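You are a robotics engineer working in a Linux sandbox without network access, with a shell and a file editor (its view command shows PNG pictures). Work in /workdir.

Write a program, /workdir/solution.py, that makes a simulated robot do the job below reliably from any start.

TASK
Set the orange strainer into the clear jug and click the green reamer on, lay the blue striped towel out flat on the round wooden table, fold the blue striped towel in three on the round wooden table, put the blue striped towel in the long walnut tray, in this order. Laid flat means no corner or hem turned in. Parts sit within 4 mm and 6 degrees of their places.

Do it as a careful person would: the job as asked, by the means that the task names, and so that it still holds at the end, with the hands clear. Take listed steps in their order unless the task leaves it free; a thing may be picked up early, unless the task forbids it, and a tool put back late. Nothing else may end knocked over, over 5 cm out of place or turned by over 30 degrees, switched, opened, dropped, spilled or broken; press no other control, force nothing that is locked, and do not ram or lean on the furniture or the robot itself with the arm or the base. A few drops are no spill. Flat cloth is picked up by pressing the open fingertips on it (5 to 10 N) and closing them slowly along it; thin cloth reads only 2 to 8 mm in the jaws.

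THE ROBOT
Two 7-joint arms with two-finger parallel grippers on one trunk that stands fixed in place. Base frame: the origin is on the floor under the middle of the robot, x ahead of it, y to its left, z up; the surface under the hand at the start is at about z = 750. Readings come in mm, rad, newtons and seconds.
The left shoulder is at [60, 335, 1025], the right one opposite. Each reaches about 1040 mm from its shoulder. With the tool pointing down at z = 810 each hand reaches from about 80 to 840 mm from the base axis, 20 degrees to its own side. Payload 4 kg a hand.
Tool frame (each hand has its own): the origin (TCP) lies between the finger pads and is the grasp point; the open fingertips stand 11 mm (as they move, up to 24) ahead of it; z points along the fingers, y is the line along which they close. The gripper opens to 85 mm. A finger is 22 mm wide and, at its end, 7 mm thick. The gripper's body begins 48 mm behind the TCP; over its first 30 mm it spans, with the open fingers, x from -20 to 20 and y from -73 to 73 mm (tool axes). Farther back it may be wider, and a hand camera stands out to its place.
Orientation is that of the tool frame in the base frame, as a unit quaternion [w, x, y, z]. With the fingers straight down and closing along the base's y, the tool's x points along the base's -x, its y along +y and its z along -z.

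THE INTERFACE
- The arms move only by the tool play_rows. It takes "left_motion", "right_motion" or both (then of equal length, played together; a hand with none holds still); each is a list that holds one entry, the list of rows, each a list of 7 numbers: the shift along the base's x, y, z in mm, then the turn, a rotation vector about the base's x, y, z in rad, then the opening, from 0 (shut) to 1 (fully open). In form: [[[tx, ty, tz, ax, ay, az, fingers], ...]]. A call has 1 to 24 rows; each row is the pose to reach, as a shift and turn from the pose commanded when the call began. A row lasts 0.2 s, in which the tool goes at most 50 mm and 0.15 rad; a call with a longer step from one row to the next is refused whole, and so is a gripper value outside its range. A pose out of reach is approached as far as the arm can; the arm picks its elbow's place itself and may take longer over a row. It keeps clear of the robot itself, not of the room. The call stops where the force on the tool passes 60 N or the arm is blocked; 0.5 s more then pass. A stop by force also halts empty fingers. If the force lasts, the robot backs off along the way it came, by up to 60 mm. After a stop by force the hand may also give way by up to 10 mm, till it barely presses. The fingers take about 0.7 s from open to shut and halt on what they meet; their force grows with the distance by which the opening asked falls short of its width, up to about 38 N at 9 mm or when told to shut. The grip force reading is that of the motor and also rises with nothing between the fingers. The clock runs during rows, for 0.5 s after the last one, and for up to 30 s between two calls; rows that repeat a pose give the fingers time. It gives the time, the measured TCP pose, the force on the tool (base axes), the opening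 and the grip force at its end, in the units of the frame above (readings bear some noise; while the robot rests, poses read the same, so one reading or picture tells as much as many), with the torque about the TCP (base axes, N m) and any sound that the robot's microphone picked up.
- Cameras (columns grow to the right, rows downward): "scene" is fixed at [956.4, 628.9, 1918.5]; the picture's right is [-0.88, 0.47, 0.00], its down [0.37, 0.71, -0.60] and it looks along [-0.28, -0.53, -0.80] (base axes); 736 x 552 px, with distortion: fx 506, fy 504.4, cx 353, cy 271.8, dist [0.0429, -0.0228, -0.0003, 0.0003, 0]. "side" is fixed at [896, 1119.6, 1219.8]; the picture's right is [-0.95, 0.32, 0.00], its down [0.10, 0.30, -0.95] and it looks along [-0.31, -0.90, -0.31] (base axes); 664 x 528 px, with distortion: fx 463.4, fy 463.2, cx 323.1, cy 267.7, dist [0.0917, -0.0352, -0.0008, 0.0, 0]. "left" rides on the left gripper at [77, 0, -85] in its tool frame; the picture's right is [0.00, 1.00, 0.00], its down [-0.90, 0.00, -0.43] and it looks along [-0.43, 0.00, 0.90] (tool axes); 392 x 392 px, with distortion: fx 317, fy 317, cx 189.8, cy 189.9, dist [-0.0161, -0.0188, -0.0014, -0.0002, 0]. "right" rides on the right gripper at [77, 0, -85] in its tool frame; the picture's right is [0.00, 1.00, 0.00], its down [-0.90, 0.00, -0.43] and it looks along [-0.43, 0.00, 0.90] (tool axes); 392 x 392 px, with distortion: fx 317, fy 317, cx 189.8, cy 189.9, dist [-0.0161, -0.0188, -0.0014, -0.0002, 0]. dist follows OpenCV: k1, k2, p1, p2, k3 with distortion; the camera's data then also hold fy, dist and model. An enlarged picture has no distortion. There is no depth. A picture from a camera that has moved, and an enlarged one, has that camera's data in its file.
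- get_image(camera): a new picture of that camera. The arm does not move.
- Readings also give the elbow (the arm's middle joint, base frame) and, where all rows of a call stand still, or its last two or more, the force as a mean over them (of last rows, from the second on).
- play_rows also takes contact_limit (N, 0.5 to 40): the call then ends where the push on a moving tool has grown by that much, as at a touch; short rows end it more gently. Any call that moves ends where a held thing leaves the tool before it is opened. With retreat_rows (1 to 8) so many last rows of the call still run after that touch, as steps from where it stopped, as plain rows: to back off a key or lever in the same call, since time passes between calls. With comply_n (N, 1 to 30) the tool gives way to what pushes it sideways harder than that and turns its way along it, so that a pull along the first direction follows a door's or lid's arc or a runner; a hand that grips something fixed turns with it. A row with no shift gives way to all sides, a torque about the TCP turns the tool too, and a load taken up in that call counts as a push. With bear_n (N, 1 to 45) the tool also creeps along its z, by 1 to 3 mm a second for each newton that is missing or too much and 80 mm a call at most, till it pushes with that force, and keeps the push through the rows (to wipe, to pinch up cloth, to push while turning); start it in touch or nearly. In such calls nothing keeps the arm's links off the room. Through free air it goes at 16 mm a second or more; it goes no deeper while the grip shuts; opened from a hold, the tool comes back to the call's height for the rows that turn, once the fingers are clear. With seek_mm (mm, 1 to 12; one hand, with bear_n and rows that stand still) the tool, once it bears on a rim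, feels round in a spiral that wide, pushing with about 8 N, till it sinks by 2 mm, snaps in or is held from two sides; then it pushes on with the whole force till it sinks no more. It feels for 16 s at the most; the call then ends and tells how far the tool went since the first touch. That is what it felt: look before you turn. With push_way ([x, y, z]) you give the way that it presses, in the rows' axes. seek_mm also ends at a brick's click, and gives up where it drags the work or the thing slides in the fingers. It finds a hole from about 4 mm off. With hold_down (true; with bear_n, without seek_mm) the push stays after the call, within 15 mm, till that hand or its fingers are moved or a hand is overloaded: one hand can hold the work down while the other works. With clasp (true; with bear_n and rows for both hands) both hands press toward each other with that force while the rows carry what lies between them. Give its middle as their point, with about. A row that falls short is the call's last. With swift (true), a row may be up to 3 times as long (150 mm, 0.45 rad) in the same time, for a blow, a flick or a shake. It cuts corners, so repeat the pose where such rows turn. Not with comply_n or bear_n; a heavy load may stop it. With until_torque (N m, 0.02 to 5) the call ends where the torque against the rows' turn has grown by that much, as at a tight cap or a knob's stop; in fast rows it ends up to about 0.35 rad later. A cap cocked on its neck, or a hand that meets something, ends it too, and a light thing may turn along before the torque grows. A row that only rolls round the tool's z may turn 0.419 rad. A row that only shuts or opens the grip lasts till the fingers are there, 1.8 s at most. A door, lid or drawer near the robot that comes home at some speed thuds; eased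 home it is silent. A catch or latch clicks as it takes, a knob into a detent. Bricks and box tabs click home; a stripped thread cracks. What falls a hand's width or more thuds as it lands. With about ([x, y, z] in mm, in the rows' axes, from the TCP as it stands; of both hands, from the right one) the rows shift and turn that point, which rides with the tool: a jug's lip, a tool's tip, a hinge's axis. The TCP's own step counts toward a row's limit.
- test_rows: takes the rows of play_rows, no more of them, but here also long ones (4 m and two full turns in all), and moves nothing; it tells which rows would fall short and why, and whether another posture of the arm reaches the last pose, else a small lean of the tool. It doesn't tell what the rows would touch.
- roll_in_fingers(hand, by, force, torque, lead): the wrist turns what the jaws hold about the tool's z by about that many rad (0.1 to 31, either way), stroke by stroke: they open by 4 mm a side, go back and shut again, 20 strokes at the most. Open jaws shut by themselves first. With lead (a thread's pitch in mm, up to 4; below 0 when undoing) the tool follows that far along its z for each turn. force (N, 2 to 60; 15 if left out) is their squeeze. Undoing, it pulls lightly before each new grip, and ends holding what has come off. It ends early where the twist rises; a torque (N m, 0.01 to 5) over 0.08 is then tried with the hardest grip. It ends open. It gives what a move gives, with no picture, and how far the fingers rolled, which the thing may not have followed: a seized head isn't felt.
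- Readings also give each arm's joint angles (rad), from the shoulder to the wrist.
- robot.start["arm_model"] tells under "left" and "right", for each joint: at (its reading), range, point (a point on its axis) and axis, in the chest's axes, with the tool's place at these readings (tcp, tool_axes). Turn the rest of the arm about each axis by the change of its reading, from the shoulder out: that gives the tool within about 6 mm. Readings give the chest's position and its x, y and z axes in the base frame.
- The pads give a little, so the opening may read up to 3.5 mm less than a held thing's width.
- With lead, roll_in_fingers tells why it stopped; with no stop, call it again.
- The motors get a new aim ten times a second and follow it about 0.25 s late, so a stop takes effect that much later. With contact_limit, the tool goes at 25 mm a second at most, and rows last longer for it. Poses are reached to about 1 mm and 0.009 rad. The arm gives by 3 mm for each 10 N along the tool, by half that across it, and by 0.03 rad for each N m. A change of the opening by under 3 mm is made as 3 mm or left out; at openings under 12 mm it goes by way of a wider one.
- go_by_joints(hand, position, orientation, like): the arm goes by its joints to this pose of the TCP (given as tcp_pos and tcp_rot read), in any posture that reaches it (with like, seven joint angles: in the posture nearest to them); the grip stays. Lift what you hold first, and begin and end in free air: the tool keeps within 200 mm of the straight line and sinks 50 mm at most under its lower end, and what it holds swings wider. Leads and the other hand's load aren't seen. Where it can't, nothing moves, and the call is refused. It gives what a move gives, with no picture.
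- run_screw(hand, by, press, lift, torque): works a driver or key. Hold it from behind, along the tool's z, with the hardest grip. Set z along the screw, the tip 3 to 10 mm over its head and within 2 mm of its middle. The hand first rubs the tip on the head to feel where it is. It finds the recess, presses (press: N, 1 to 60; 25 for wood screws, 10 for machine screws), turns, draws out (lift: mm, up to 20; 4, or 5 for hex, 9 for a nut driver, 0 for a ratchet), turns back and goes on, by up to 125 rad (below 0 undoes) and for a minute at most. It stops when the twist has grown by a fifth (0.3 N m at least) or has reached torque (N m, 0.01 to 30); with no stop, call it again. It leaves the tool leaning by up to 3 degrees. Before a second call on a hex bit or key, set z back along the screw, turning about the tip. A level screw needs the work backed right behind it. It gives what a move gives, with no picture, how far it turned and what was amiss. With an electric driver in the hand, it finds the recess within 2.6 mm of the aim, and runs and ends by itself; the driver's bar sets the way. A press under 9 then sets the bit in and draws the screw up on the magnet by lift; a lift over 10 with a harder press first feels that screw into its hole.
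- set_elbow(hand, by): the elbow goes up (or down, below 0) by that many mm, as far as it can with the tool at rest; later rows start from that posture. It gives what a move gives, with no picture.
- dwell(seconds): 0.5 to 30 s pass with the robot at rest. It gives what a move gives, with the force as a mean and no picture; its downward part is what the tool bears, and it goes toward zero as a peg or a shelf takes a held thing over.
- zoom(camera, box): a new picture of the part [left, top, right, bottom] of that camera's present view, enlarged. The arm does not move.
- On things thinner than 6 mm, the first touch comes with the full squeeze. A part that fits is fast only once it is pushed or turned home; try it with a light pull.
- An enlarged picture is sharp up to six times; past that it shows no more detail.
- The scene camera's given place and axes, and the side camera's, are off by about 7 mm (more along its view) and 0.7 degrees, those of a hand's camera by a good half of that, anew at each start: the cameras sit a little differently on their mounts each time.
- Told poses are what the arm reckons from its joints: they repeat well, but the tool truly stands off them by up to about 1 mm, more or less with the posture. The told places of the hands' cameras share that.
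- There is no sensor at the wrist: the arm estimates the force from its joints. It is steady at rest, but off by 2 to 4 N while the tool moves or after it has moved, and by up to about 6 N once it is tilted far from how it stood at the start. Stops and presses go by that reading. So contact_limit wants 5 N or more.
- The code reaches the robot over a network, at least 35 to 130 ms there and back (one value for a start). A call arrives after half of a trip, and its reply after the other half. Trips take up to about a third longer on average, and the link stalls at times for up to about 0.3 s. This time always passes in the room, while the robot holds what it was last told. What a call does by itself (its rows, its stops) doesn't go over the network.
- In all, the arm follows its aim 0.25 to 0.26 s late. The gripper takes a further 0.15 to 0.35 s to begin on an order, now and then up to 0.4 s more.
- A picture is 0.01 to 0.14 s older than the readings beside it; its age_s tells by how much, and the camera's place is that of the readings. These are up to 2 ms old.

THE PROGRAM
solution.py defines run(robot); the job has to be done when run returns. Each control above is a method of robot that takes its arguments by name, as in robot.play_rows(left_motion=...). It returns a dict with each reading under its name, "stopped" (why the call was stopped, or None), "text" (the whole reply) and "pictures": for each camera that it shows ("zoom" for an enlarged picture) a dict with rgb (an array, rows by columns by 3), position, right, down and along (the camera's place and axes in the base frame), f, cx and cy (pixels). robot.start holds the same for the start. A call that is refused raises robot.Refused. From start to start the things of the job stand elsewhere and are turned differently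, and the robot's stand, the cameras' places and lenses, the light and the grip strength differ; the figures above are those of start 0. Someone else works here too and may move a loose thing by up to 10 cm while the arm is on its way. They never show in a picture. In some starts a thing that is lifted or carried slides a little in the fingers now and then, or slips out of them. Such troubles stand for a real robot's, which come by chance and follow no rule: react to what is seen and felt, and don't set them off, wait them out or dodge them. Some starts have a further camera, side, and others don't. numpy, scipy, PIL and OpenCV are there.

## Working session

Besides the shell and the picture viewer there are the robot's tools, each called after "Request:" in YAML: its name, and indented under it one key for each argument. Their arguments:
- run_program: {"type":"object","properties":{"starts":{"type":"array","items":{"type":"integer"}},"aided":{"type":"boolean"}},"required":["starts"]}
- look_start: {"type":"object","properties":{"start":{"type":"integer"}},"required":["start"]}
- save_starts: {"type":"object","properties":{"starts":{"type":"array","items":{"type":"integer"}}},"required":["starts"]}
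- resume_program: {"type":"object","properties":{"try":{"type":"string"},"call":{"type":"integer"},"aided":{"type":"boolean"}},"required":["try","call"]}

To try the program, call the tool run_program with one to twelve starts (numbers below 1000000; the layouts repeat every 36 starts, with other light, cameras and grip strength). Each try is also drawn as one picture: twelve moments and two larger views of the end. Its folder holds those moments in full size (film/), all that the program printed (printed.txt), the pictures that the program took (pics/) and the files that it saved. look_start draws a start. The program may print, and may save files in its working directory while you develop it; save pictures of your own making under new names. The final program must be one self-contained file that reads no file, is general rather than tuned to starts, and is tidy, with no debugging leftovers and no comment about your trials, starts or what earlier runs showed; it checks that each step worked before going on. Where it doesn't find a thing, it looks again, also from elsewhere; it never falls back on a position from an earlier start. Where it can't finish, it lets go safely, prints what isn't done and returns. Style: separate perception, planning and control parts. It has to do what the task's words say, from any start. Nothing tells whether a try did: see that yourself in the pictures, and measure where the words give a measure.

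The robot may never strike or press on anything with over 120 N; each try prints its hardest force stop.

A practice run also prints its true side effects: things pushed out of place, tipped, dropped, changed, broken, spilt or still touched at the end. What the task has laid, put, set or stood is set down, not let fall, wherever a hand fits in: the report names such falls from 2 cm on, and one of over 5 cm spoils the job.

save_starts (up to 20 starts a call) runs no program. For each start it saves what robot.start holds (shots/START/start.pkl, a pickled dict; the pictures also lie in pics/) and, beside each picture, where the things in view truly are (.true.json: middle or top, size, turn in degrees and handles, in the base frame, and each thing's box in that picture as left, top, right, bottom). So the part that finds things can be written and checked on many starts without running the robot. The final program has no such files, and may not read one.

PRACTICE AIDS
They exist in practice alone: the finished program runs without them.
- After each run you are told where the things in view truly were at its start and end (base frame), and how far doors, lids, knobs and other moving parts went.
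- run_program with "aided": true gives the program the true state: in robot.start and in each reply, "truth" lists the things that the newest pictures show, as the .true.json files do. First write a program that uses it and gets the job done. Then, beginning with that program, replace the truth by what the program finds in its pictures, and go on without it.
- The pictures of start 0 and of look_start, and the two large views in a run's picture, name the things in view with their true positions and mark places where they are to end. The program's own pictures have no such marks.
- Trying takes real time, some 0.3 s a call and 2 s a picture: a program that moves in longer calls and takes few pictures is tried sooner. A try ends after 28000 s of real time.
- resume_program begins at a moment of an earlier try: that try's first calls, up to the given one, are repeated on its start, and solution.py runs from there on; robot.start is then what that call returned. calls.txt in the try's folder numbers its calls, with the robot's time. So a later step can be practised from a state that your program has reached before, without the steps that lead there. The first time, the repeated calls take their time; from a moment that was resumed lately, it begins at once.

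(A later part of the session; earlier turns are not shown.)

View /workdir/view/m.png

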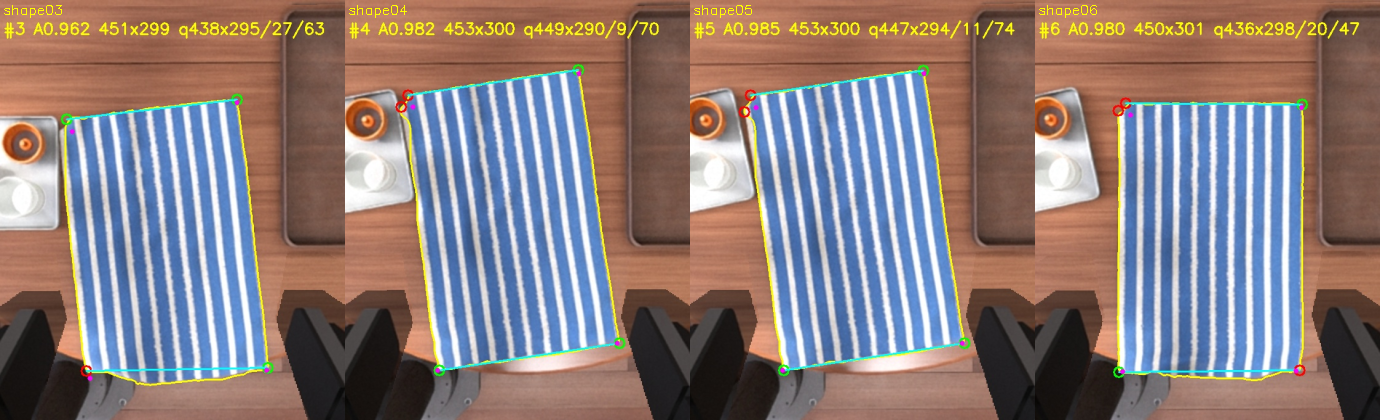

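```bash
cd /workdir; wc -l src/*.py dev/*.py; cat tools/build.sh; cat src/54_towel.py
```

```text
   115 src/00_head.py
   113 src/20_camera.py
   190 src/21_things.py
   218 src/22_towel.py
   293 src/30_planning.py
   161 src/40_control.py
   130 src/50_base.py
   250 src/52_press.py
   434 src/54_towel.py
     7 dev/claim.py
    21 dev/e1.py
    11 dev/e2.py
    13 dev/e3.py
    18 dev/e4.py
    20 dev/e5.py
    18 dev/e6.py
    27 dev/e7.py
    30 dev/e8.py
     3 dev/full.py
    89 dev/hooks.py
   206 dev/lib0.py
     6 dev/lib4.py
     6 dev/p1.py
    13 dev/p2.py
    11 dev/r1.py
    17 dev/r2.py
    27 dev/r3.py
    31 dev/r4.py
    16 dev/r5.py
    21 dev/r6.py
    17 dev/r7.py
    11 dev/t1.py
    35 dev/t2.py
    13 dev/t3.py
    53 dev/t4.py
    50 dev/t5.py
    36 dev/t6.py
    21 dev/t7.py
  2751 total
#!/bin/bash
cd /workdir
if [ -z "$1" ]; then cat src/*.py | sed -e :a -e '/^\n*$/{$d;N;ba' -e '}' > solution.py; else cat src/*.py dev/hooks.py dev/claim.py dev/$1.py > solution.py; fi
python3 -m py_compile solution.py && wc -l solution.py; date +%T
PINCH_OPENING, PINCH_FORCE, PINCH_INSET = 46.0, 7.0, 20.0
HEM_BITE, HEM_BITE_INSET = 36.0, 14.0
GATHERED_OPENING, RELEASE_OPENING = 13.0, 62.0
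DIAGONAL = float(np.hypot(TOWEL_LENGTH, TOWEL_WIDTH))
DIAGONAL_ANGLE = float(np.degrees(np.arctan2(TOWEL_LENGTH, TOWEL_WIDTH)))  # from a short hem
HEM_SPAN = TOWEL_WIDTH - 2 * PINCH_INSET
HANGING_LENGTH = TOWEL_LENGTH - PINCH_INSET - PINCH_OPENING / 2  # of the cloth below fingers that hold a short hem
HEM_RELEASE_HEIGHT, HEM_LEAN, FARTHEST_HANG = 9.0, 50.0, 560
LAYING_SKEW = 2.5  # by which the hanging towel turns clockwise as it is laid
TOWEL_STEPS = ["lay the towel out flat", "fold the towel in three", "put the towel in the tray"]
STRIP_OPENING, STRIP_INSET, STRIP_STAGES = 70.0, 33.0, (46.0, 22.0)


class TowelWork:
    """Flattens, folds and stows the towel."""

    def __init__(self, place):
        self.place, self.arms, self.planner = place, place.arms, place.planner
        self.lane = choose_lane(place.table_centre, self.planner.obstacles.values())
        self.expected, self.let_go_at = self.lane.at(200), None
        self.to_diagonal = {}  # for each hand, the angle from its heading to the diagonal from the corner it holds
        self.done, self.was_flat, self.near_misses = 0, False, 0
        self.vain_tries, self.touch_ups, self.ways_laid, self.loosened_to = 0, [], [], None

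    # ---------------------------------------------------------------- looking

    def shape_in(self, views, target):
        return TowelShape(views, target, self.planner.surface(target) + 2, self.planner.obstacles["press tray"])

    def observe(self):
        """The towel's shape from two slants, so that no glare hides a hem."""
        target, back = self.expected, at_height(self.lane.axis, 0)
        for distance in (560, 640, 640):
            views = [self.place.look("right", target - back * shift, distance, self.lane.angle, slant)
                     for shift, slant in ((0, 0), (60, 16))]
            shape = self.shape_in(views, target)
            if not shape.cut.any():
                break
            target = at_height((shape.centre + shape.outline[shape.cut].mean(axis=0)) / 2, TABLE_Z)
        return shape

    def observe_near(self, hand, target):
        """The part of the towel round a target, seen by one hand while the other holds on."""
        views = [self.place.look(hand, target, 300, self.planner.bearing(hand, target), slant) for slant in (-6, 14)]
        return self.shape_in(views, target)

    # ---------------------------------------------------------------- gripping and letting go

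    def pinch(self, grips, stages=(GATHERED_OPENING,)):
        """Presses the open fingertips on the cloth, shuts them by stages and lifts the cloth a little."""
        self.place.travel({hand: altered(grip, (0, 0, 28)) for hand, grip in grips.items()})
        self.arms.press_down(grips, PINCH_FORCE)
        for opening in stages:
            self.arms.set_opening(grips, opening)
            excess = {hand: self.arms.force(hand)[2] - PINCH_FORCE * (opening != stages[-1]) for hand in grips}
            self.arms.move({hand: altered(self.arms.pose[hand], (0, 0, 0.5 * GIVE * excess[hand])) for hand in grips})
        self.arms.set_opening(grips, 0.0)
        self.arms.shift(grips, (0, 0, 25), SLOW)
        if not all(self.arms.holds(hand) for hand in grips):
            raise StepFailed("a pinch missed the cloth")

    def let_go(self, hands, height=6.0):
        """Lowers what the hands hold to just over the table, opens them and draws them back off it."""
        z = max(self.planner.surface(self.arms.pose[hand]) for hand in hands) + height
        low = {hand: fingertips_at(self.arms.pose[hand], z) for hand in hands}
        self.arms.move(low, SLOW)
        opened = {hand: altered(pose, opening=RELEASE_OPENING) for hand, pose in low.items()}
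        raised = {hand: max(pose, fingertips_at(pose, z), key=lambda p: p[HEIGHT]) for hand, pose in opened.items()}
        self.arms.move(raised, rest=4)
        self.arms.move({hand: altered(pose, 25 * UP - 35 * tool_axes(pose)[:, 2]) for hand, pose in raised.items()}, 20)
        self.let_go_at = np.mean([pose[:2] for pose in low.values()], axis=0)

    def pinch_corner(self, hand, corner, best=None):
        """Pinches a corner across its short hem, of the two ways round rather that nearer to the heading `best`.

        With none given, it is the way that lets the wrist hold the diagonal toward the other hand.
        """
        across = near_axis(corner.heading(0), 15)
        best = corner.heading(90) + 90 * SIDE[hand] if best is None else best
        grip = self.place.choose(hand, self.planner.presses(
            hand, corner.place + PINCH_INSET * np.sqrt(2) * corner.inward, PINCH_OPENING,
            lambda yaw: across(yaw) + 2.0 * (np.abs(wrap(yaw - best)) > 90)))
        self.pinch({hand: grip})
        self.to_diagonal[hand] = corner.heading(DIAGONAL_ANGLE) - grip[YAW]

    def hem_grips(self, hem):
        """Pinches at the two ends of a hem that close across it, the left hand's at the end more to the left."""
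        along = unit(hem.right - hem.left)
        ends = [(hem.left, along, hem.inward_left), (hem.right, -along, hem.inward_right)]
        ends.sort(key=lambda end: -end[0] @ left_of(self.lane.axis))
        choices = {}
        for hand, (corner, along, inward) in zip(HANDS, ends):
            across = near_axis(angle_of(left_of(unit(inward + 0.25 * along))), 25)
            choices[hand] = self.planner.presses(
                hand, corner + PINCH_INSET * (along + inward), PINCH_OPENING,
                lambda yaw: across(yaw) + (hand == "left") * (direction(yaw) @ along < 0))
        return self.planner.best_pair(choices)

    def held_line(self):
        return (self.arms.pose["left"] - self.arms.pose["right"])[:2]

    def carry_between(self, stations, span, across, step=CARRY, to_line=None, lean=None):
        """Carries the cloth between both hands through stations, with the line between them turned to `across`.

        The fingers' faces come to lie along that line, or at the angles `to_line`, and may end with a given lean.
        """
        start, line = (self.arms.pose["left"] + self.arms.pose["right"])[PLACE] / 2, self.held_line()
        turn = wrap(across - angle_of(line))
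        middles = [start + (stations[0] - start) * share for share in (0.25, 0.5, 0.75)] + list(stations)
        shares = [0.25, 0.5, 0.75] + [1.0] * len(stations)
        halves = [direction(angle_of(line) + share * turn) * (norm(line) + share * (span - norm(line))) / 2
                  for share in shares]
        waypoints = {}
        for hand in HANDS:
            pose, inward = self.arms.pose[hand], across + 180 * (hand == "left")
            miss = inward - pose[YAW] - turn
            yaw = pose[YAW] + turn + (wrap(miss - to_line[hand]) if to_line else wrap(miss, 180))
            yaw = self.within_roll(hand, yaw, stations[-1][:2] + SIDE[hand] * halves[-1])
            waypoints[hand] = [altered(pose, SIDE[hand] * half, place=middle, yaw=pose[YAW] + share * (yaw - pose[YAW]))
                               for middle, half, share in zip(middles, halves, shares)]
        if lean is not None:
            ends = self.planner.best_pair({hand: self.planner.leaning(waypoints[hand][-1], lean) for hand in HANDS})
            waypoints = {hand: waypoints[hand][:-1] + [ends[hand]] for hand in HANDS}
        self.place.carry(waypoints, step, keep_end=lean is not None)

    def within_roll(self, hand, yaw, place):
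        bearing = self.planner.bearing(hand, place)
        return float(np.clip(yaw, bearing - 115, bearing + 115))

    # ---------------------------------------------------------------- laying flat

    def loosen(self, hem):
        """Pulls a heap long by the middle of a hem. What look like its corners may be folds; those that trail are real."""
        end = self.lane.at(538 if hem.inward @ self.lane.axis < 0 else 0, -5, 25)
        if norm(end[:2] - hem.middle) < 150:
            raise NoWay("there is no room to pull the heap long")
        self.pinch({"right": self.place.choose("right", self.planner.presses(
            "right", hem.middle + HEM_BITE_INSET * hem.inward, HEM_BITE, near_axis(angle_of(hem.inward), 15)))})
        pose = self.arms.pose["right"]
        self.place.carry({"right": [altered(pose, place=0.6 * pose[PLACE] + 0.4 * end + 60 * UP),
                                    altered(pose, place=end)]}, 20)
        self.let_go(["right"])
        self.expected, self.loosened_to = self.lane.at(260), end[:2]

    def take_any_corner(self, shape):
        """Pinches the best of the corners that the right hand reaches; one that was just held comes last."""
        def merit(corner):
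            just_held = self.let_go_at is not None and norm(corner.place - self.let_go_at) < 120
            return norm(corner.place - shape.centre) + 60 * corner.hemmed - 300 * just_held

        for corner in sorted(shape.corners, key=merit, reverse=True):
            with suppress(NoWay):
                return self.pinch_corner("right", corner)
        raise StepFailed("no corner of the towel is in reach")

    def draw_out(self):
        """Hangs the towel from the right hand and drags it along the lane's diagonal; returns the way it trails."""
        top, *way = [self.lane.at(*station) for station in (
            (45, 140, DIAGONAL + 25), (120, 100, DIAGONAL - 50), (535, -125, 20))]
        pose, trail = self.arms.pose["right"], unit((top - way[-1])[:2])
        hanging = altered(pose, place=top, yaw=self.within_roll(
            "right", wrap(angle_of(trail) - self.to_diagonal["right"]), way[-1]))
        self.place.carry({"right": [altered(pose, place=(pose[PLACE] + top) / 2), hanging]})
        self.shake("right")
        self.place.carry({"right": [altered(hanging, place=station) for station in way]})
        return trail

    def shake(self, hand):
        pose = self.arms.pose[hand]
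        strokes = [altered(pose, (0, 0, rise)) for rise in (-60, -60, 10, 10, -60, -60, 10, 10, 0)]
        self.arms.move({hand: strokes}, step=100, swift=True, rest=3)

    def find_opposite_corner(self):
        """Draws the towel out, and anew if need be, till the corner opposite the held one trails open."""
        for attempt in range(3):
            trail, held = self.draw_out(), self.arms.pose["right"][:2]
            corner = self.observe_near("left", at_height(held + trail * 450, TABLE_Z)).farthest_from(held)
            if norm(corner.place - held) > 400 and (corner.hemmed or attempt == 2):
                return corner
            self.place.travel({"left": self.place.rest_pose("left")})
        raise StepFailed("the towel has not come open")

    def spread(self, most):
        """Draws the hands apart till the cloth between them is taut, and eases it again."""
        line = self.held_line()
        apart = unit(line) * max(most - norm(line), 1) / 2
        if self.arms.move({hand: altered(self.arms.pose[hand], SIDE[hand] * apart) for hand in HANDS},
                          step=5, contact_limit=5):
            return norm(self.held_line()) - 14
        return norm(self.held_line()) - 4

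    def lay_doubled(self):
        """Lays the towel down doubled along the held diagonal, so that its two other corners lie open."""
        across = self.lane.angle + 90
        self.carry_between([self.lane.at(335, -15, 310)], norm(self.held_line()) - 5, across, to_line=self.to_diagonal)
        span = self.spread(490)
        self.carry_between([self.lane.at(325, -15, 270), self.lane.at(50, -15, 25)], span, across,
                           to_line=self.to_diagonal)

    def find_other_end(self, hand, held):
        """The free corner of the short hem that runs outward from a held corner of the doubled towel."""
        expected = held + 270 * direction(self.lane.angle + SIDE[hand] * (90 - DIAGONAL_ANGLE))
        for corner in sorted(self.observe_near(hand, at_height(expected, TABLE_Z)).corners,
                             key=lambda corner: norm(corner.place - expected)):
            if 215 < norm(held - corner.place) < 320 and abs(wrap(corner.heading(0) - angle_of(held - corner.place))) < 25:
                return corner
        raise StepFailed("the other end of the short hem was not found")

    def open_from_heap(self, shape):
        """Goes from one corner to the opposite one, then to both ends of a short hem, and lays the towel out."""
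        self.take_any_corner(shape)
        corner = self.find_opposite_corner()
        self.pinch_corner("left", corner)
        self.lay_doubled()
        free = "right" if corner.hem_side > 0 else "left"  # the other hand's short hem has come to lie on top
        self.let_go([free])
        self.pinch_corner(free, self.find_other_end(free, self.arms.pose[OTHER[free]][:2]), self.lane.angle)
        self.lay_outward()

    def lay_hem(self, stations, way):
        span = np.clip(norm(self.held_line()), HEM_SPAN - 8, HEM_SPAN + 15)
        slope, end = np.tan(np.radians(LAYING_SKEW)), stations[-1][0]
        self.carry_between([self.lane.at(along, slope * (along - end), height) for along, height in stations], span,
                           self.lane.angle + 90 + LAYING_SKEW, lean=way * HEM_LEAN * self.lane.axis)
        self.let_go(HANDS, HEM_RELEASE_HEIGHT)
        self.touch_ups = [partial(self.pull_straight, way=-way), self.stroke_corner_out]
        self.ways_laid.append(way)

    def lay_outward(self):
        """Hangs the towel from the held short hem over the lane's near end and lays it away from the robot."""
        hang, end = HANGING_LENGTH, HANGING_LENGTH + 42
        self.lay_hem([(20, hang + 45), (-20, hang + 25), (50, hang - 25), (260, 175), (end - 40, 50), (end, 38)], 1)

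    def lay_inward(self):
        """Hangs the towel from the held short hem over the lane's far end and lays it toward the robot.

        The free hem comes down slowly and at a shallow slope: dragged, its corners trail; pushed, they buckle under.
        """
        hang = HANGING_LENGTH
        far = next(along for along in range(FARTHEST_HANG, 0, -10) if all(self.planner.reaches(
            hand, self.lane.at(along, SIDE[hand] * HEM_SPAN / 2, hang + 25)) for hand in HANDS))
        end = np.clip(far - hang - 95, -30, 10)
        landing = np.linspace((far, hang + 12), (end + hang - 30, hang - 30), 13)
        self.lay_hem([(far - 60, hang + 45), (far, hang + 25), *landing, (end + 40, 50), (end, 38)], -1)

    def slide(self, spots, stroke):
        """Presses on the cloth at a spot for each hand, and slides it along by a stroke."""
        ahead = stroke * (stroke @ self.lane.axis > 0)  # the hands lean as the farther end of the stroke demands
        choices = {hand: self.planner.presses(hand, spot + ahead, 20.0) for hand, spot in spots.items()}
        poses = self.planner.best_pair(choices) if len(spots) == 2 else {
            hand: self.planner.best(hand, choices[hand], self.place.rest_pose(OTHER[hand]))[0] for hand in spots}
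        presses = {hand: altered(pose, -ahead) for hand, pose in poses.items()}
        self.place.travel({hand: altered(presses[hand], 40 * UP) if hand in spots else self.place.rest_pose(hand)
                           for hand in HANDS})
        self.arms.press_down(presses, 5)
        self.arms.shift(spots, stroke, 8)
        self.arms.shift(spots, 40 * UP, 20)

    def pull_straight(self, shape, way):
        """Slides the towel under both hands by one short hem, which pulls out the ridges at the other."""
        outline = shape.rectangle()
        axis, (length, width) = direction(outline.angle), outline.size
        hem = outline.centre + way * (length / 2 - 24) * axis
        for inset, pull in ((25, 48), (50, 48), (50, 30)):
            with suppress(NoWay):
                return self.slide({hand: hem + SIDE[hand] * (width / 2 - inset) * left_of(axis) for hand in HANDS},
                                  way * pull * axis)
        raise NoWay("the hands do not reach the hem")

    def stroke_corner_out(self, shape):
        """Slides the corner that falls most short of its place out to that place."""
        if not is_nearly_flat(shape, 35.0):
            raise NoWay("more is amiss than a corner")
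        ideal, actual, inward = bluntest_corner(shape)
        hand = "left" if (ideal - shape.centre) @ left_of(self.lane.axis) > 0 else "right"
        self.slide({hand: actual + 12 * inward}, ideal - actual - 2 * inward)

    def choose_hem(self, shape):
        """The best short hem that both hands can pinch, with those pinches.

        It has to lie open, unless it is the trailing end of a heap that was just pulled long. A corner that is
        turned in had better hang free; else the hem that was held last comes last.
        """
        def merit(hem):
            is_shunned = shunned is not None and norm(hem.middle - shunned) < 200
            return min(hem.length, TOWEL_WIDTH - 10) + 40 * hem.square_ends - 200 * is_shunned + 0.02 * hem.middle[0]

        shunned = self.let_go_at
        if is_nearly_flat(shape, 35.0) and abs(sum(self.ways_laid[-2:])) < 2:
            shunned = bluntest_corner(shape)[0]
        least_square_ends = 0 if shape.area > 0.8 * TOWEL_AREA else 2
        for hem in sorted(shape.hems(), key=merit, reverse=True):
            lies_open = hem.length > TOWEL_WIDTH - 35 and hem.square_ends >= least_square_ends
            if lies_open or self.loosened_to is not None and norm(hem.middle - self.loosened_to) > 200:
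                with suppress(NoWay):
                    return hem, self.hem_grips(hem)
        return None, None

    def take_hem(self, grips):
        """Pinches both ends of a hem and draws out the pleats between them."""
        self.pinch(grips)
        self.loosened_to = None
        if norm(self.held_line()) < HEM_SPAN - 30:
            self.arms.shift(HANDS, (0, 0, 40), 20)
            if all(self.spread(HEM_SPAN - 10) < HEM_SPAN - 50 for _ in range(3)):
                raise StepFailed("what the hands hold is not one whole hem")

    def flatten_once(self, shape):
        """Does the next thing that opens the towel."""
        if shape.area > 0.87 * TOWEL_AREA:
            self.vain_tries = 0
            while self.touch_ups:
                with suppress(NoWay):
                    return self.touch_ups.pop(0)(shape)
        self.touch_ups = []
        hem, grips = self.choose_hem(shape) if self.vain_tries < 3 else (None, None)
        if hem:
            self.vain_tries += 1
            self.take_hem(grips)
            return self.lay_outward() if hem.inward @ self.lane.axis < 0 else self.lay_inward()
        self.vain_tries, self.loosened_to = 0, None
        if max(shape.rectangle().size) < 300:
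            for hem in sorted(shape.hems(), key=lambda hem: hem.waviness - 3 * hem.square_ends):
                with suppress(NoWay):
                    return self.loosen(hem)
        self.vain_tries = 1
        return self.open_from_heap(shape)

    # ---------------------------------------------------------------- folding and stowing

    def crease_grips(self, crease, axis, width):
        """Pinches across a crease, as near to its two ends as the hands get."""
        for inset in (PINCH_INSET, 32.0, 44.0):
            with suppress(NoWay):
                return self.planner.best_pair({hand: self.planner.presses(
                    hand, crease + SIDE[hand] * (width / 2 - inset) * left_of(axis), PINCH_OPENING,
                    near_axis(angle_of(axis) + 90, 20)) for hand in HANDS})
        raise NoWay("the hands do not reach the crease")

    def fold(self, outline):
        """Lifts the towel across its far third's crease and lays that crease on the near hem, in a zigzag."""
        axis, (length, width) = direction(outline.angle), outline.size
        crease = outline.centre + (length / 2 - THIRD) * axis
        self.pinch(self.crease_grips(crease, axis, width))
        arc = [(60, 52), (150, 82), (230, 42), (2 * THIRD - 20, 0)]
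        self.place.carry_unturned([at_height(-back * axis, rise) for back, rise in arc], 20)
        self.let_go(HANDS, 12.0)
        self.expected = at_height(outline.centre - THIRD * axis, TABLE_Z)

    def stow(self, outline):
        """Hangs the folded towel from its left end and draws it in over the tray's near wall, which combs the layers."""
        end = left_of(direction(outline.angle))
        spot = outline.centre + (outline.size[1] / 2 - STRIP_INSET) * end
        self.pinch({"right": self.place.choose("right", self.planner.presses(
            "right", spot, STRIP_OPENING, lambda yaw: (wrap(yaw - outline.angle) / 8) ** 2))}, STRIP_STAGES)
        pose, hang = self.arms.pose["right"], TOWEL_WIDTH - STRIP_INSET - STRIP_OPENING / 2
        lifted = altered(pose, place=at_height(outline.centre + 30 * end, TABLE_Z + hang + 90))
        self.place.carry({"right": [altered(pose, (*(-30 * end), 110)), lifted]})
        tray = self.place.relocate_tray("walnut tray")
        axis, wall, last = direction(tray.angle), -tray.size[0] / 2, hang - TOWEL_WIDTH / 2 + 12
        stations = [(wall - 50, hang + 80), (wall - 50, hang + 10), (wall - 20, hang - 12), (wall + 50, hang - 55),
                    (wall + 165, hang - 140), (last - 25, 50), (last, 30)]
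        way = [altered(pose, yaw=tray.angle - 90, place=at_height(tray.centre + along * axis, TABLE_Z + tray.wall + rise))
               for along, rise in stations]
        way[-1] = self.place.choose("right", self.planner.leaning(way[-1], HEM_LEAN * axis))
        self.expected = at_height(tray.centre, TABLE_Z)
        self.place.carry({"right": way}, 24, keep_end=True)
        self.let_go(["right"], 10.0)

    # ---------------------------------------------------------------- recovering

    def put_down_what_is_held(self):
        """Takes empty hands away and lays whatever is still held on the lane."""
        for hand in HANDS:
            if not self.arms.holds(hand):
                self.arms.set_opening([hand], max(RELEASE_OPENING, self.arms.pose[hand][OPENING]))
                self.place.withdraw(hand)
        holding = [hand for hand in HANDS if self.arms.holds(hand)]
        if not holding:
            return
        if max(self.arms.pose[hand][HEIGHT] for hand in holding) > TABLE_Z + 60:
            half = min(norm(self.held_line()), 240) / 2 if len(holding) == 2 else 0
            self.place.carry({hand: [altered(self.arms.pose[hand], place=self.lane.at(along, SIDE[hand] * half, height))
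                                     for along, height in ((40, 520), (330, 30))] for hand in holding})
        self.let_go(holding)

    # ---------------------------------------------------------------- the steps

    def lies_free(self, shape, slack):
        """Whether the towel lies along the lane, on the table and clear of all things, but for a slack."""
        return (norm(shape.outline - self.place.table_centre).max() < TABLE_RADIUS + slack
                and abs(wrap(shape.rectangle().angle - self.lane.angle, 180)) < 20
                and all(block.gap_in_plan(shape.outline).min() > -slack for block in self.planner.obstacles.values()))

    def next_step(self):
        """Looks at the towel and does what is next; tells whether it was already stowed."""
        shape = self.observe()
        self.expected = self.lane.at(200)
        if self.done and is_folded(shape):
            if self.done == 2 and self.place.relocate_tray("walnut tray").gap_in_plan(shape.outline).max() < 0:
                self.done = 3
                return True
            if self.lies_free(shape, 20):
                self.done = 2
                self.stow(shape.rectangle())
                return False
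        self.near_misses += is_nearly_flat(shape)
        if (is_flat(shape) or self.near_misses > 12 and is_nearly_flat(shape)) and self.lies_free(shape, 2):
            self.done, self.was_flat = 1, is_flat(shape)
            with suppress(NoWay):
                self.fold(shape.rectangle())
                return False
        self.done = 0
        self.flatten_once(shape)
        return False

    def finish(self):
        """Does the three steps; returns those that are not done."""
        repeat_till_done(self.next_step, self.put_down_what_is_held, 30)
        return ["make sure that no corner was turned in"] * (self.done and not self.was_flat) + TOWEL_STEPS[self.done:]


def run(robot):
    place = Workplace(robot)
    try:
        place.survey()
    except StepFailed as failure:
        print(f"Nothing is done: {failure}.")
        return
    undone = PressWork(place).finish() + TowelWork(place).finish()
    for hand in HANDS:
        with suppress(StepFailed):
            place.withdraw(hand)
    print("Not done: " + "; ".join(undone) + "." if undone else "All steps are done.")
```

```bash
cd /workdir; cat src/00_head.py src/30_planning.py
```

```text
"""Assemble the citrus press, then flatten the striped towel, fold it in three and put it in the tray.

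The file has four parts: perception (pictures to places and shapes), planning (places to hand
poses and paths), control (paths to robot calls) and the task steps, which join them.
Lengths are in mm and angles in degrees, in the robot's base frame.
"""
import re
from contextlib import contextmanager, suppress
from dataclasses import dataclass, replace
from functools import partial
from itertools import permutations

import cv2
import numpy as np
from scipy.ndimage import gaussian_filter1d, map_coordinates
from scipy.optimize import least_squares
from scipy.signal import fftconvolve
from scipy.spatial.distance import cdist
from scipy.spatial.transform import Rotation

HANDS = ("left", "right")
OTHER = {"left": "right", "right": "left"}
SIDE = {"left": 1, "right": -1}
UP = np.array([0.0, 0.0, 1.0])

# Sizes of the things.
TABLE_Z, TABLE_RADIUS = 750.0, 505.0
TOWEL_LENGTH, TOWEL_WIDTH, CLOTH_THICKNESS = 450.0, 300.0, 2.5
TOWEL_AREA, THIRD = TOWEL_LENGTH * TOWEL_WIDTH, TOWEL_LENGTH / 3
TRAYS = {"press tray": dict(size=(180.0, 180.0), height=12.0, wall=4.0),
         "walnut tray": dict(size=(370.0, 220.0), height=25.0, wall=5.0)}

# Sizes of a hand, in its tool frame.
FULL_OPENING = 85.0
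FINGERTIP = 24.0
WRIST = 309.6
CAMERA_PLACE = np.array([77.0, 0.0, -85.0])
CAMERA_AXIS = np.array([-0.43, 0.0, 0.903])


class StepFailed(Exception):
    """A step did not go as planned; it may be tried anew after a fresh look."""


class NoWay(StepFailed):
    """No pose serves for a step, which therefore was not begun."""


class Slipped(StepFailed):
    """What a hand held has left it."""


def vec(*values):
    return np.array(values, float)


def norm(v):
    return np.linalg.norm(v, axis=-1)


def unit(v):
    return np.asarray(v, float) / max(norm(v), 1e-9)


def direction(angle):
    return np.stack([np.cos(np.radians(angle)), np.sin(np.radians(angle))], axis=-1)


def angle_of(v):
    return np.degrees(np.arctan2(v[..., 1], v[..., 0]))


def left_of(v):
    return np.stack([-v[..., 1], v[..., 0]], axis=-1)


def wrap(angle, period=360.0):
    return (angle + period / 2) % period - period / 2


def at_height(place, z):
    return vec(place[0], place[1], z)


@dataclass
class Block:
    """An upright prism with rounded corners. With a wall it is a tray, whose floor is as thick as that wall."""
    centre: np.ndarray
    size: tuple
    angle: float
    top: float
    rounding: float = 15.0
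    wall: float = 0.0

    @staticmethod
    def cylinder(centre, radius, top):
        return Block(np.asarray(centre[:2], float), (2 * radius, 2 * radius), 0.0, top, radius)

    def local(self, points):
        axis, offset = direction(self.angle), points[..., :2] - self.centre
        return np.stack([offset @ axis, offset @ left_of(axis)], axis=-1)

    def gap_in_plan(self, points):
        """Distance of points from the footprint, below zero inside it."""
        excess = np.abs(self.local(points)) - (np.array(self.size) / 2 - self.rounding)
        return norm(np.maximum(excess, 0)) + np.minimum(excess.max(axis=-1), 0) - self.rounding

    def gap(self, points):
        """Distance of points from the prism or, of a tray, from its wall."""
        aside, above = self.gap_in_plan(points), points[..., 2] - self.top
        if self.wall:
            aside = np.maximum(aside, -aside - self.wall)
        return np.hypot(np.maximum(aside, 0), np.maximum(above, 0)) + np.minimum(np.maximum(aside, above), 0)


# ======================================================================================
# Planning
# ======================================================================================
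# A pose is [x, y, z, yaw, lean x, lean y, opening]: the place of the shut fingertips, the heading
# of the camera's side of the upright hand, and the way and angle by which the fingers lean.

PLACE, HEIGHT, YAW, LEAN, OPENING = slice(0, 3), 2, 3, slice(4, 6), 6
UPPER_ARM, FOREARM = 421.0, 314.4
LONGEST_REACH, SHORTEST_REACH, MOST_WRIST_BEND, MOST_WRIST_ROLL = 722.0, 280.0, 108.0, 135.0
OUT_OF_BOUNDS = 1000.0
LEANS = np.array([(x, y) for x in range(-40, 85, 5) for y in range(-80, 85, 5) if np.hypot(x, y) <= 80], float)


def make_pose(place, yaw, lean=(0.0, 0.0), opening=FULL_OPENING):
    return np.array([*place, yaw, *lean, opening], float)


def altered(pose, shift=(0.0, 0.0, 0.0), **fields):
    """A copy of a pose, shifted and with the named fields (place, height, yaw, opening) set."""
    pose = pose.copy()
    for name, value in fields.items():
        pose[dict(place=PLACE, height=HEIGHT, yaw=YAW, opening=OPENING)[name]] = value
    pose[:len(shift)] += shift
    return pose


def tool_axes(poses):
    """Rotation matrices of poses; their columns are the tool's x, y and z."""
    yaw, zero = poses[..., YAW], np.zeros(poses.shape[:-1])
    lean = Rotation.from_rotvec(np.radians(np.stack([poses[..., 5], -poses[..., 4], zero], axis=-1)))
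    turn = Rotation.from_rotvec(np.radians(np.stack([zero, zero, yaw], axis=-1)))
    return (lean * turn).as_matrix() * vec(1, -1, -1)


def tool_centre(poses):
    return poses[..., PLACE] - FINGERTIP * tool_axes(poses)[..., 2]


def pose_from_reading(position, quaternion, opening, near_yaw):
    axes = Rotation.from_quat(np.roll(quaternion, -1)).as_matrix()
    lean = unit(axes[:2, 2]) * np.degrees(np.arccos(np.clip(-axes[2, 2], -1, 1)))
    pose = make_pose(position + FINGERTIP * axes[:, 2], 0.0, lean, opening)
    side = tool_axes(pose).T @ axes[:, 0]
    return altered(pose, yaw=near_yaw + wrap(-angle_of(side) - near_yaw))


def lowest_fingertip(pose):
    """Height of the lowest point of the fingertips."""
    x, y, z = tool_axes(pose)[2]
    opening = pose[OPENING]
    return pose[HEIGHT] + (fingertip_reach(opening) - FINGERTIP) * z - 11 * abs(x) - (opening / 2 + 5) * abs(y)


def fingertips_at(pose, z):
    """The pose raised or lowered so that its lowest fingertip is at a height."""
    return altered(pose, (0, 0, z - lowest_fingertip(pose)))


def hand_spheres(opening):
    """Spheres (x, y, z, radius, in the tool frame) that fill the hand and wrist, fingertips first."""
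    half, tip = opening / 2, fingertip_reach(opening)
    fingers = [(x, side * (half + y), z, radius)
               for y, z, width, radius in ((4, tip - 6, 6, 6), (5, tip - 19, 5, 7), (7, tip - 34, 4, 10),
                                           (15, tip - 50, 5, 14))
               for x in (-width, width) for side in (-1, 1)]
    palm = [(0, y * (36 + 0.2 * opening), z, 21) for y in (-1, -0.5, 0, 0.5, 1) for z in (-58, -80)]
    wrist = [(0, 0, -115, 41)] + [(0, 0, z, 47) for z in range(-150, -320, -32)]
    camera = [(80, y, -95, 24) for y in (-12, 12)] + [(50, 0, -115, 22)]
    return np.array(fingers + palm + wrist + camera, float)


def arm_joints(shoulder, poses):
    """Places of the raised elbow and of the wrist for poses."""
    wrist = poses[:, PLACE] - (FINGERTIP + WRIST) * tool_axes(poses)[..., 2] - shoulder
    span = norm(wrist)[:, None]
    outward = wrist / span
    upward = UP - outward * outward[:, 2:]
    upward /= np.maximum(norm(upward), 1e-6)[:, None]
    run = (span ** 2 + UPPER_ARM ** 2 - FOREARM ** 2) / (2 * span)
    return shoulder + outward * run + upward * np.sqrt(np.maximum(UPPER_ARM ** 2 - run ** 2, 0)), shoulder + wrist


def penalty(margin, wanted):
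    return (np.maximum(wanted - margin, 0) / wanted) ** 2 * 4 + OUT_OF_BOUNDS * (margin < 0)


class Planner:
    """Chooses hand poses and paths that the arms can reach and that keep clear of the things."""

    def __init__(self, shoulders):
        self.shoulders = shoulders
        self.obstacles = {}

    def surface(self, place):
        """Height of the table, or of the tray's floor, at a place."""
        return TABLE_Z + sum(block.wall for block in self.obstacles.values() if block.gap_in_plan(place) < 0)

    def bearing(self, hand, place):
        return float(angle_of(place[:2] - self.shoulders[hand][:2]))

    def reach_margin(self, hand, poses):
        elbow, wrist = arm_joints(self.shoulders[hand], poses)
        forearm, arm = (wrist - elbow) / FOREARM, wrist - self.shoulders[hand]
        bend = np.degrees(np.arccos(np.clip(np.sum(forearm * tool_axes(poses)[..., 2], axis=1), -1, 1)))
        roll = np.abs(poses[:, YAW] - angle_of(arm))
        return np.min([LONGEST_REACH - norm(arm), norm(arm) - SHORTEST_REACH, 4 * (MOST_WRIST_BEND - bend),
                       4 * (MOST_WRIST_ROLL - roll), arm[:, 0] - 60, norm(arm[:, :2]) - 120], axis=0)

    def wrist_drop(self, hand, poses):
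        """How far the hand is bent the way that the elbow bends; if it were straight, the wrist might flip over."""
        elbow, wrist = arm_joints(self.shoulders[hand], poses)
        hinge = np.cross(elbow - self.shoulders[hand], wrist - elbow)
        inward = np.cross(hinge, wrist - elbow)
        sine = np.sum(inward * tool_axes(poses)[..., 2], axis=1) / np.maximum(norm(inward), 1e-6)
        return np.degrees(np.arcsin(np.clip(sine, -1, 1)))

    def reaches(self, hand, place):
        poses, _ = self.leaning(make_pose(place, self.bearing(hand, place), opening=0), 0.0)
        return self.reach_margin(hand, poses).max() > 15

    def clearances(self, poses):
        """For the table and for each thing, the gaps between it and the hand in poses of one opening."""
        spheres = hand_spheres(poses[0, OPENING])
        centres = tool_centre(poses)[:, None] + np.einsum("nij,mj->nmi", tool_axes(poses), spheres[:, :3])
        gaps = [centres[:, 12:, 2] - TABLE_Z - spheres[12:, 3]]
        gaps += [block.gap(centres) - spheres[:, 3] for block in self.obstacles.values()]
        return np.array([gap.min(axis=1) for gap in gaps])

    def arm_spheres(self, hand, poses):
        """Centres, for each pose, and radii of spheres that roughly fill a whole arm."""
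        elbow, wrist = arm_joints(self.shoulders[hand], poses)
        hand_parts = np.array([(0, 0, 0, 30), (0, -35, -65, 38), (0, 35, -65, 38), (75, 0, -95, 32), (0, 0, -130, 46),
                               (0, 0, -190, 48), (0, 0, -250, 48)], float)
        centres = [tool_centre(poses)[:, None] + np.einsum("nij,mj->nmi", tool_axes(poses), hand_parts[:, :3])]
        for start, end in ((wrist, elbow), (elbow, self.shoulders[hand])):
            centres.append(start[:, None] + np.linspace(0, 0.8, 5)[:, None] * (end - start)[:, None])
        return np.concatenate(centres, axis=1), np.concatenate([hand_parts[:, 3], np.full(10, 55.0)])

    def arm_gap(self, hand, poses, other_pose):
        centres, radii = self.arm_spheres(hand, poses)
        others = self.arm_spheres(OTHER[hand], other_pose[None])[0][0]
        apart = cdist(centres.reshape(-1, 3), others).reshape(len(poses), len(radii), len(radii))
        return (apart - radii - radii[:, None]).min(axis=(1, 2))

    def costs(self, hand, poses, other_pose=None):
        """Cost of poses of one opening: small if they are upright, well in reach and well clear."""
        costs = ((norm(poses[:, LEAN]) / 45) ** 2 + penalty(self.reach_margin(hand, poses), 15)
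                 + penalty(self.clearances(poses), 20).sum(axis=0)
                 + (np.maximum(20 - self.wrist_drop(hand, poses), 0) / 8) ** 2)
        return costs if other_pose is None else costs + penalty(self.arm_gap(hand, poses, other_pose) - 10, 50)

    def best(self, hand, choices, other_pose=None):
        """The cheapest of the choices (poses and their own costs), and its cost."""
        poses, own_costs = choices
        costs = self.costs(hand, poses, other_pose) + own_costs
        if costs.min() >= OUT_OF_BOUNDS:
            raise NoWay(f"the {hand} hand finds no way to {np.round(poses[0, PLACE])}")
        return poses[np.argmin(costs)], costs.min()

    def best_pair(self, choices):
        """Poses for both hands that keep clear of each other."""
        pairs = []
        for first in HANDS:
            pose, cost = self.best(first, choices[first])
            with suppress(StepFailed):
                second, more = self.best(OTHER[first], choices[OTHER[first]], pose)
                pairs.append((cost + more, {first: pose, OTHER[first]: second}))
        if not pairs:
            raise NoWay("the arms would be in each other's way")
        return min(pairs, key=lambda pair: pair[0])[1]

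    def level_poses(self, hand, place, opening, most_tilt):
        """Poses at a place with both fingertips at one height: every heading, tilted forward or back."""
        bearing = self.bearing(hand, place)
        return np.array([make_pose(place, yaw, direction(yaw) * tilt, opening)
                         for yaw in bearing + np.arange(-130, 131, 5)
                         for tilt in np.arange(-30, most_tilt + 1, 2)])

    def presses(self, hand, place, opening, heading_cost=np.zeros_like):
        """Choices of pose with the open fingertips on the table at a place, and with no rim between them."""
        poses = self.level_poses(hand, at_height(place, self.surface(place) + CLOTH_THICKNESS), opening, 58)
        closing = sum(penalty(self.clearances(poses * vec(1, 1, 1, 1, 1, 1, share))[1:].min(axis=0) - 3, 5)
                      for share in (0.0, 0.33, 0.67))
        poses[:, PLACE] += (FINGERTIP - fingertip_reach(opening)) * tool_axes(poses)[..., 2]
        poses[:, HEIGHT] += 11 * np.sin(np.radians(norm(poses[:, LEAN])))
        return poses, closing + heading_cost(poses[:, YAW]) + ((poses[:, YAW] - self.bearing(hand, place)) / 200) ** 2

    def leaning(self, pose, lean):
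        """Choices of lean for a pose, best near the given one."""
        poses = np.tile(pose, (len(LEANS), 1))
        poses[:, LEAN] = LEANS
        return poses, (norm(LEANS - lean) / 10) ** 2

    def looks(self, target, distance, heading, slant, opening):
        """Choices of pose whose camera looks at a target, best with that heading and slant from the vertical.

        A hand that is not open may hold something, and looks past it with the upper half of its picture.
        """
        camera_tilt = np.degrees(np.arcsin(-CAMERA_AXIS[0])) - 14 * (opening < FULL_OPENING)
        sight = vec(-np.sin(np.radians(camera_tilt)), 0, np.cos(np.radians(camera_tilt)))
        turns, slants = (grid.ravel() for grid in np.meshgrid(np.arange(-60, 61, 10), np.arange(-20, 46, 2)))
        poses = np.array([make_pose(target, heading + turn, direction(heading + turn) * (camera_tilt + tilt), opening)
                          for turn, tilt in zip(turns, slants)])
        poses[:, PLACE] -= tool_axes(poses) @ (distance * sight + CAMERA_PLACE - FINGERTIP * UP)
        return poses, (turns / 12) ** 2 + ((slants - slant) / 4) ** 2

    def lean_along(self, hand, path, keep_end, other_path):
        """The path with its leans chosen anew; the first pose keeps its own, and so may the last."""
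        change = np.sum((LEANS[:, None] - LEANS[None]) ** 2, axis=-1) / 60
        total, origins = np.sum((LEANS - path[0, LEAN]) ** 2, axis=-1) * 10, []
        for pose, other_pose in zip(path[1:], other_path[1:]):
            poses, _ = self.leaning(pose, 0.0)
            ways = total[None] + change
            origins.append(ways.argmin(axis=1))
            total = ways.min(axis=1) + self.costs(hand, poses, other_pose)
        if keep_end:
            total = total + np.sum((LEANS - path[-1, LEAN]) ** 2, axis=-1) * 10
        chosen = [int(total.argmin())]
        for origin in origins[::-1]:
            chosen.append(origin[chosen[-1]])
        leaned = path.copy()
        leaned[1:, LEAN] = gaussian_filter1d(LEANS[chosen[::-1]], 0.7, axis=0, mode="nearest")[1:]
        if keep_end:
            leaned[-1] = path[-1]
        return leaned

    def paths(self, starts, waypoints, step, keep_end):
        """Paths of equal length for the hands, straight from waypoint to waypoint."""
        straight = subdivide({hand: np.array([starts[hand], *way]) for hand, way in waypoints.items()}, step, 6.0)
        paths = {}
        for hand in sorted(straight):
            other = OTHER[hand]
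            other_path = paths.get(other, [None if other in straight else starts[other]] * len(straight[hand]))
            paths[hand] = self.lean_along(hand, straight[hand], keep_end, other_path)
        return paths


def subdivide(paths, step, turn):
    """Paths of equal length, with poses put between so that no step is over `step` mm and `turn` degrees."""
    counts = 1
    for path in paths.values():
        change = np.diff(path, axis=0)
        angle = np.hypot(np.abs(change[:, YAW]) + 0.3 * norm(change[:, LEAN]), norm(change[:, LEAN]))
        counts = np.maximum(counts, np.ceil(np.maximum(norm(change[:, PLACE]) / step, angle / turn) - 1e-6))
    marks = np.concatenate([[0], np.cumsum(counts)])
    return {hand: np.stack([np.interp(np.arange(marks[-1] + 1), marks, column) for column in path.T], axis=-1)
            for hand, path in paths.items()}


def near_axis(angle, tolerance):
    """Cost of headings by how far they are from an axis, either way along it."""
    def cost(yaw):
        miss = np.abs(wrap(yaw - angle, 180))
        return (miss / tolerance) ** 2 + OUT_OF_BOUNDS * (miss > 40)

    return cost


@dataclass
class Lane:
    """The free strip of table for the flat towel, from the middle of its near hem outward."""
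    origin: np.ndarray
    angle: float

    @property
    def axis(self):
        return direction(self.angle)

    def at(self, along, left=0.0, height=0.0):
        return at_height(self.origin + along * self.axis + left * left_of(self.axis), TABLE_Z + height)

    def local(self, place):
        return vec(self.axis, left_of(self.axis)) @ (place[:2] - self.origin)


def choose_lane(table_centre, obstacles):
    """The lane that is nearest to the robot and clear of the table's edge and of all things."""
    along, left = np.meshgrid(np.linspace(0, TOWEL_LENGTH, 16), np.linspace(-0.5, 0.5, 11) * TOWEL_WIDTH)
    best, best_cost = None, np.inf
    for angle in np.arange(-20, 21, 2):
        axis = direction(angle)
        towel = along.reshape(-1, 1) * axis + left.reshape(-1, 1) * left_of(axis)
        origins = table_centre + np.mgrid[-470:-330:5, -200:201:5].reshape(2, -1).T
        places = origins[:, None] + towel
        edge = TABLE_RADIUS - norm(places - table_centre).max(axis=1)
        cost = origins[:, 0] / 20 + (angle / 8) ** 2 + penalty(edge - 25, 20)
        for block in obstacles:
            cost += penalty(block.gap_in_plan(places).min(axis=1), 40)
        if cost.min() < best_cost:
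            best, best_cost = Lane(origins[cost.argmin()], float(angle)), cost.min()
    return best
```

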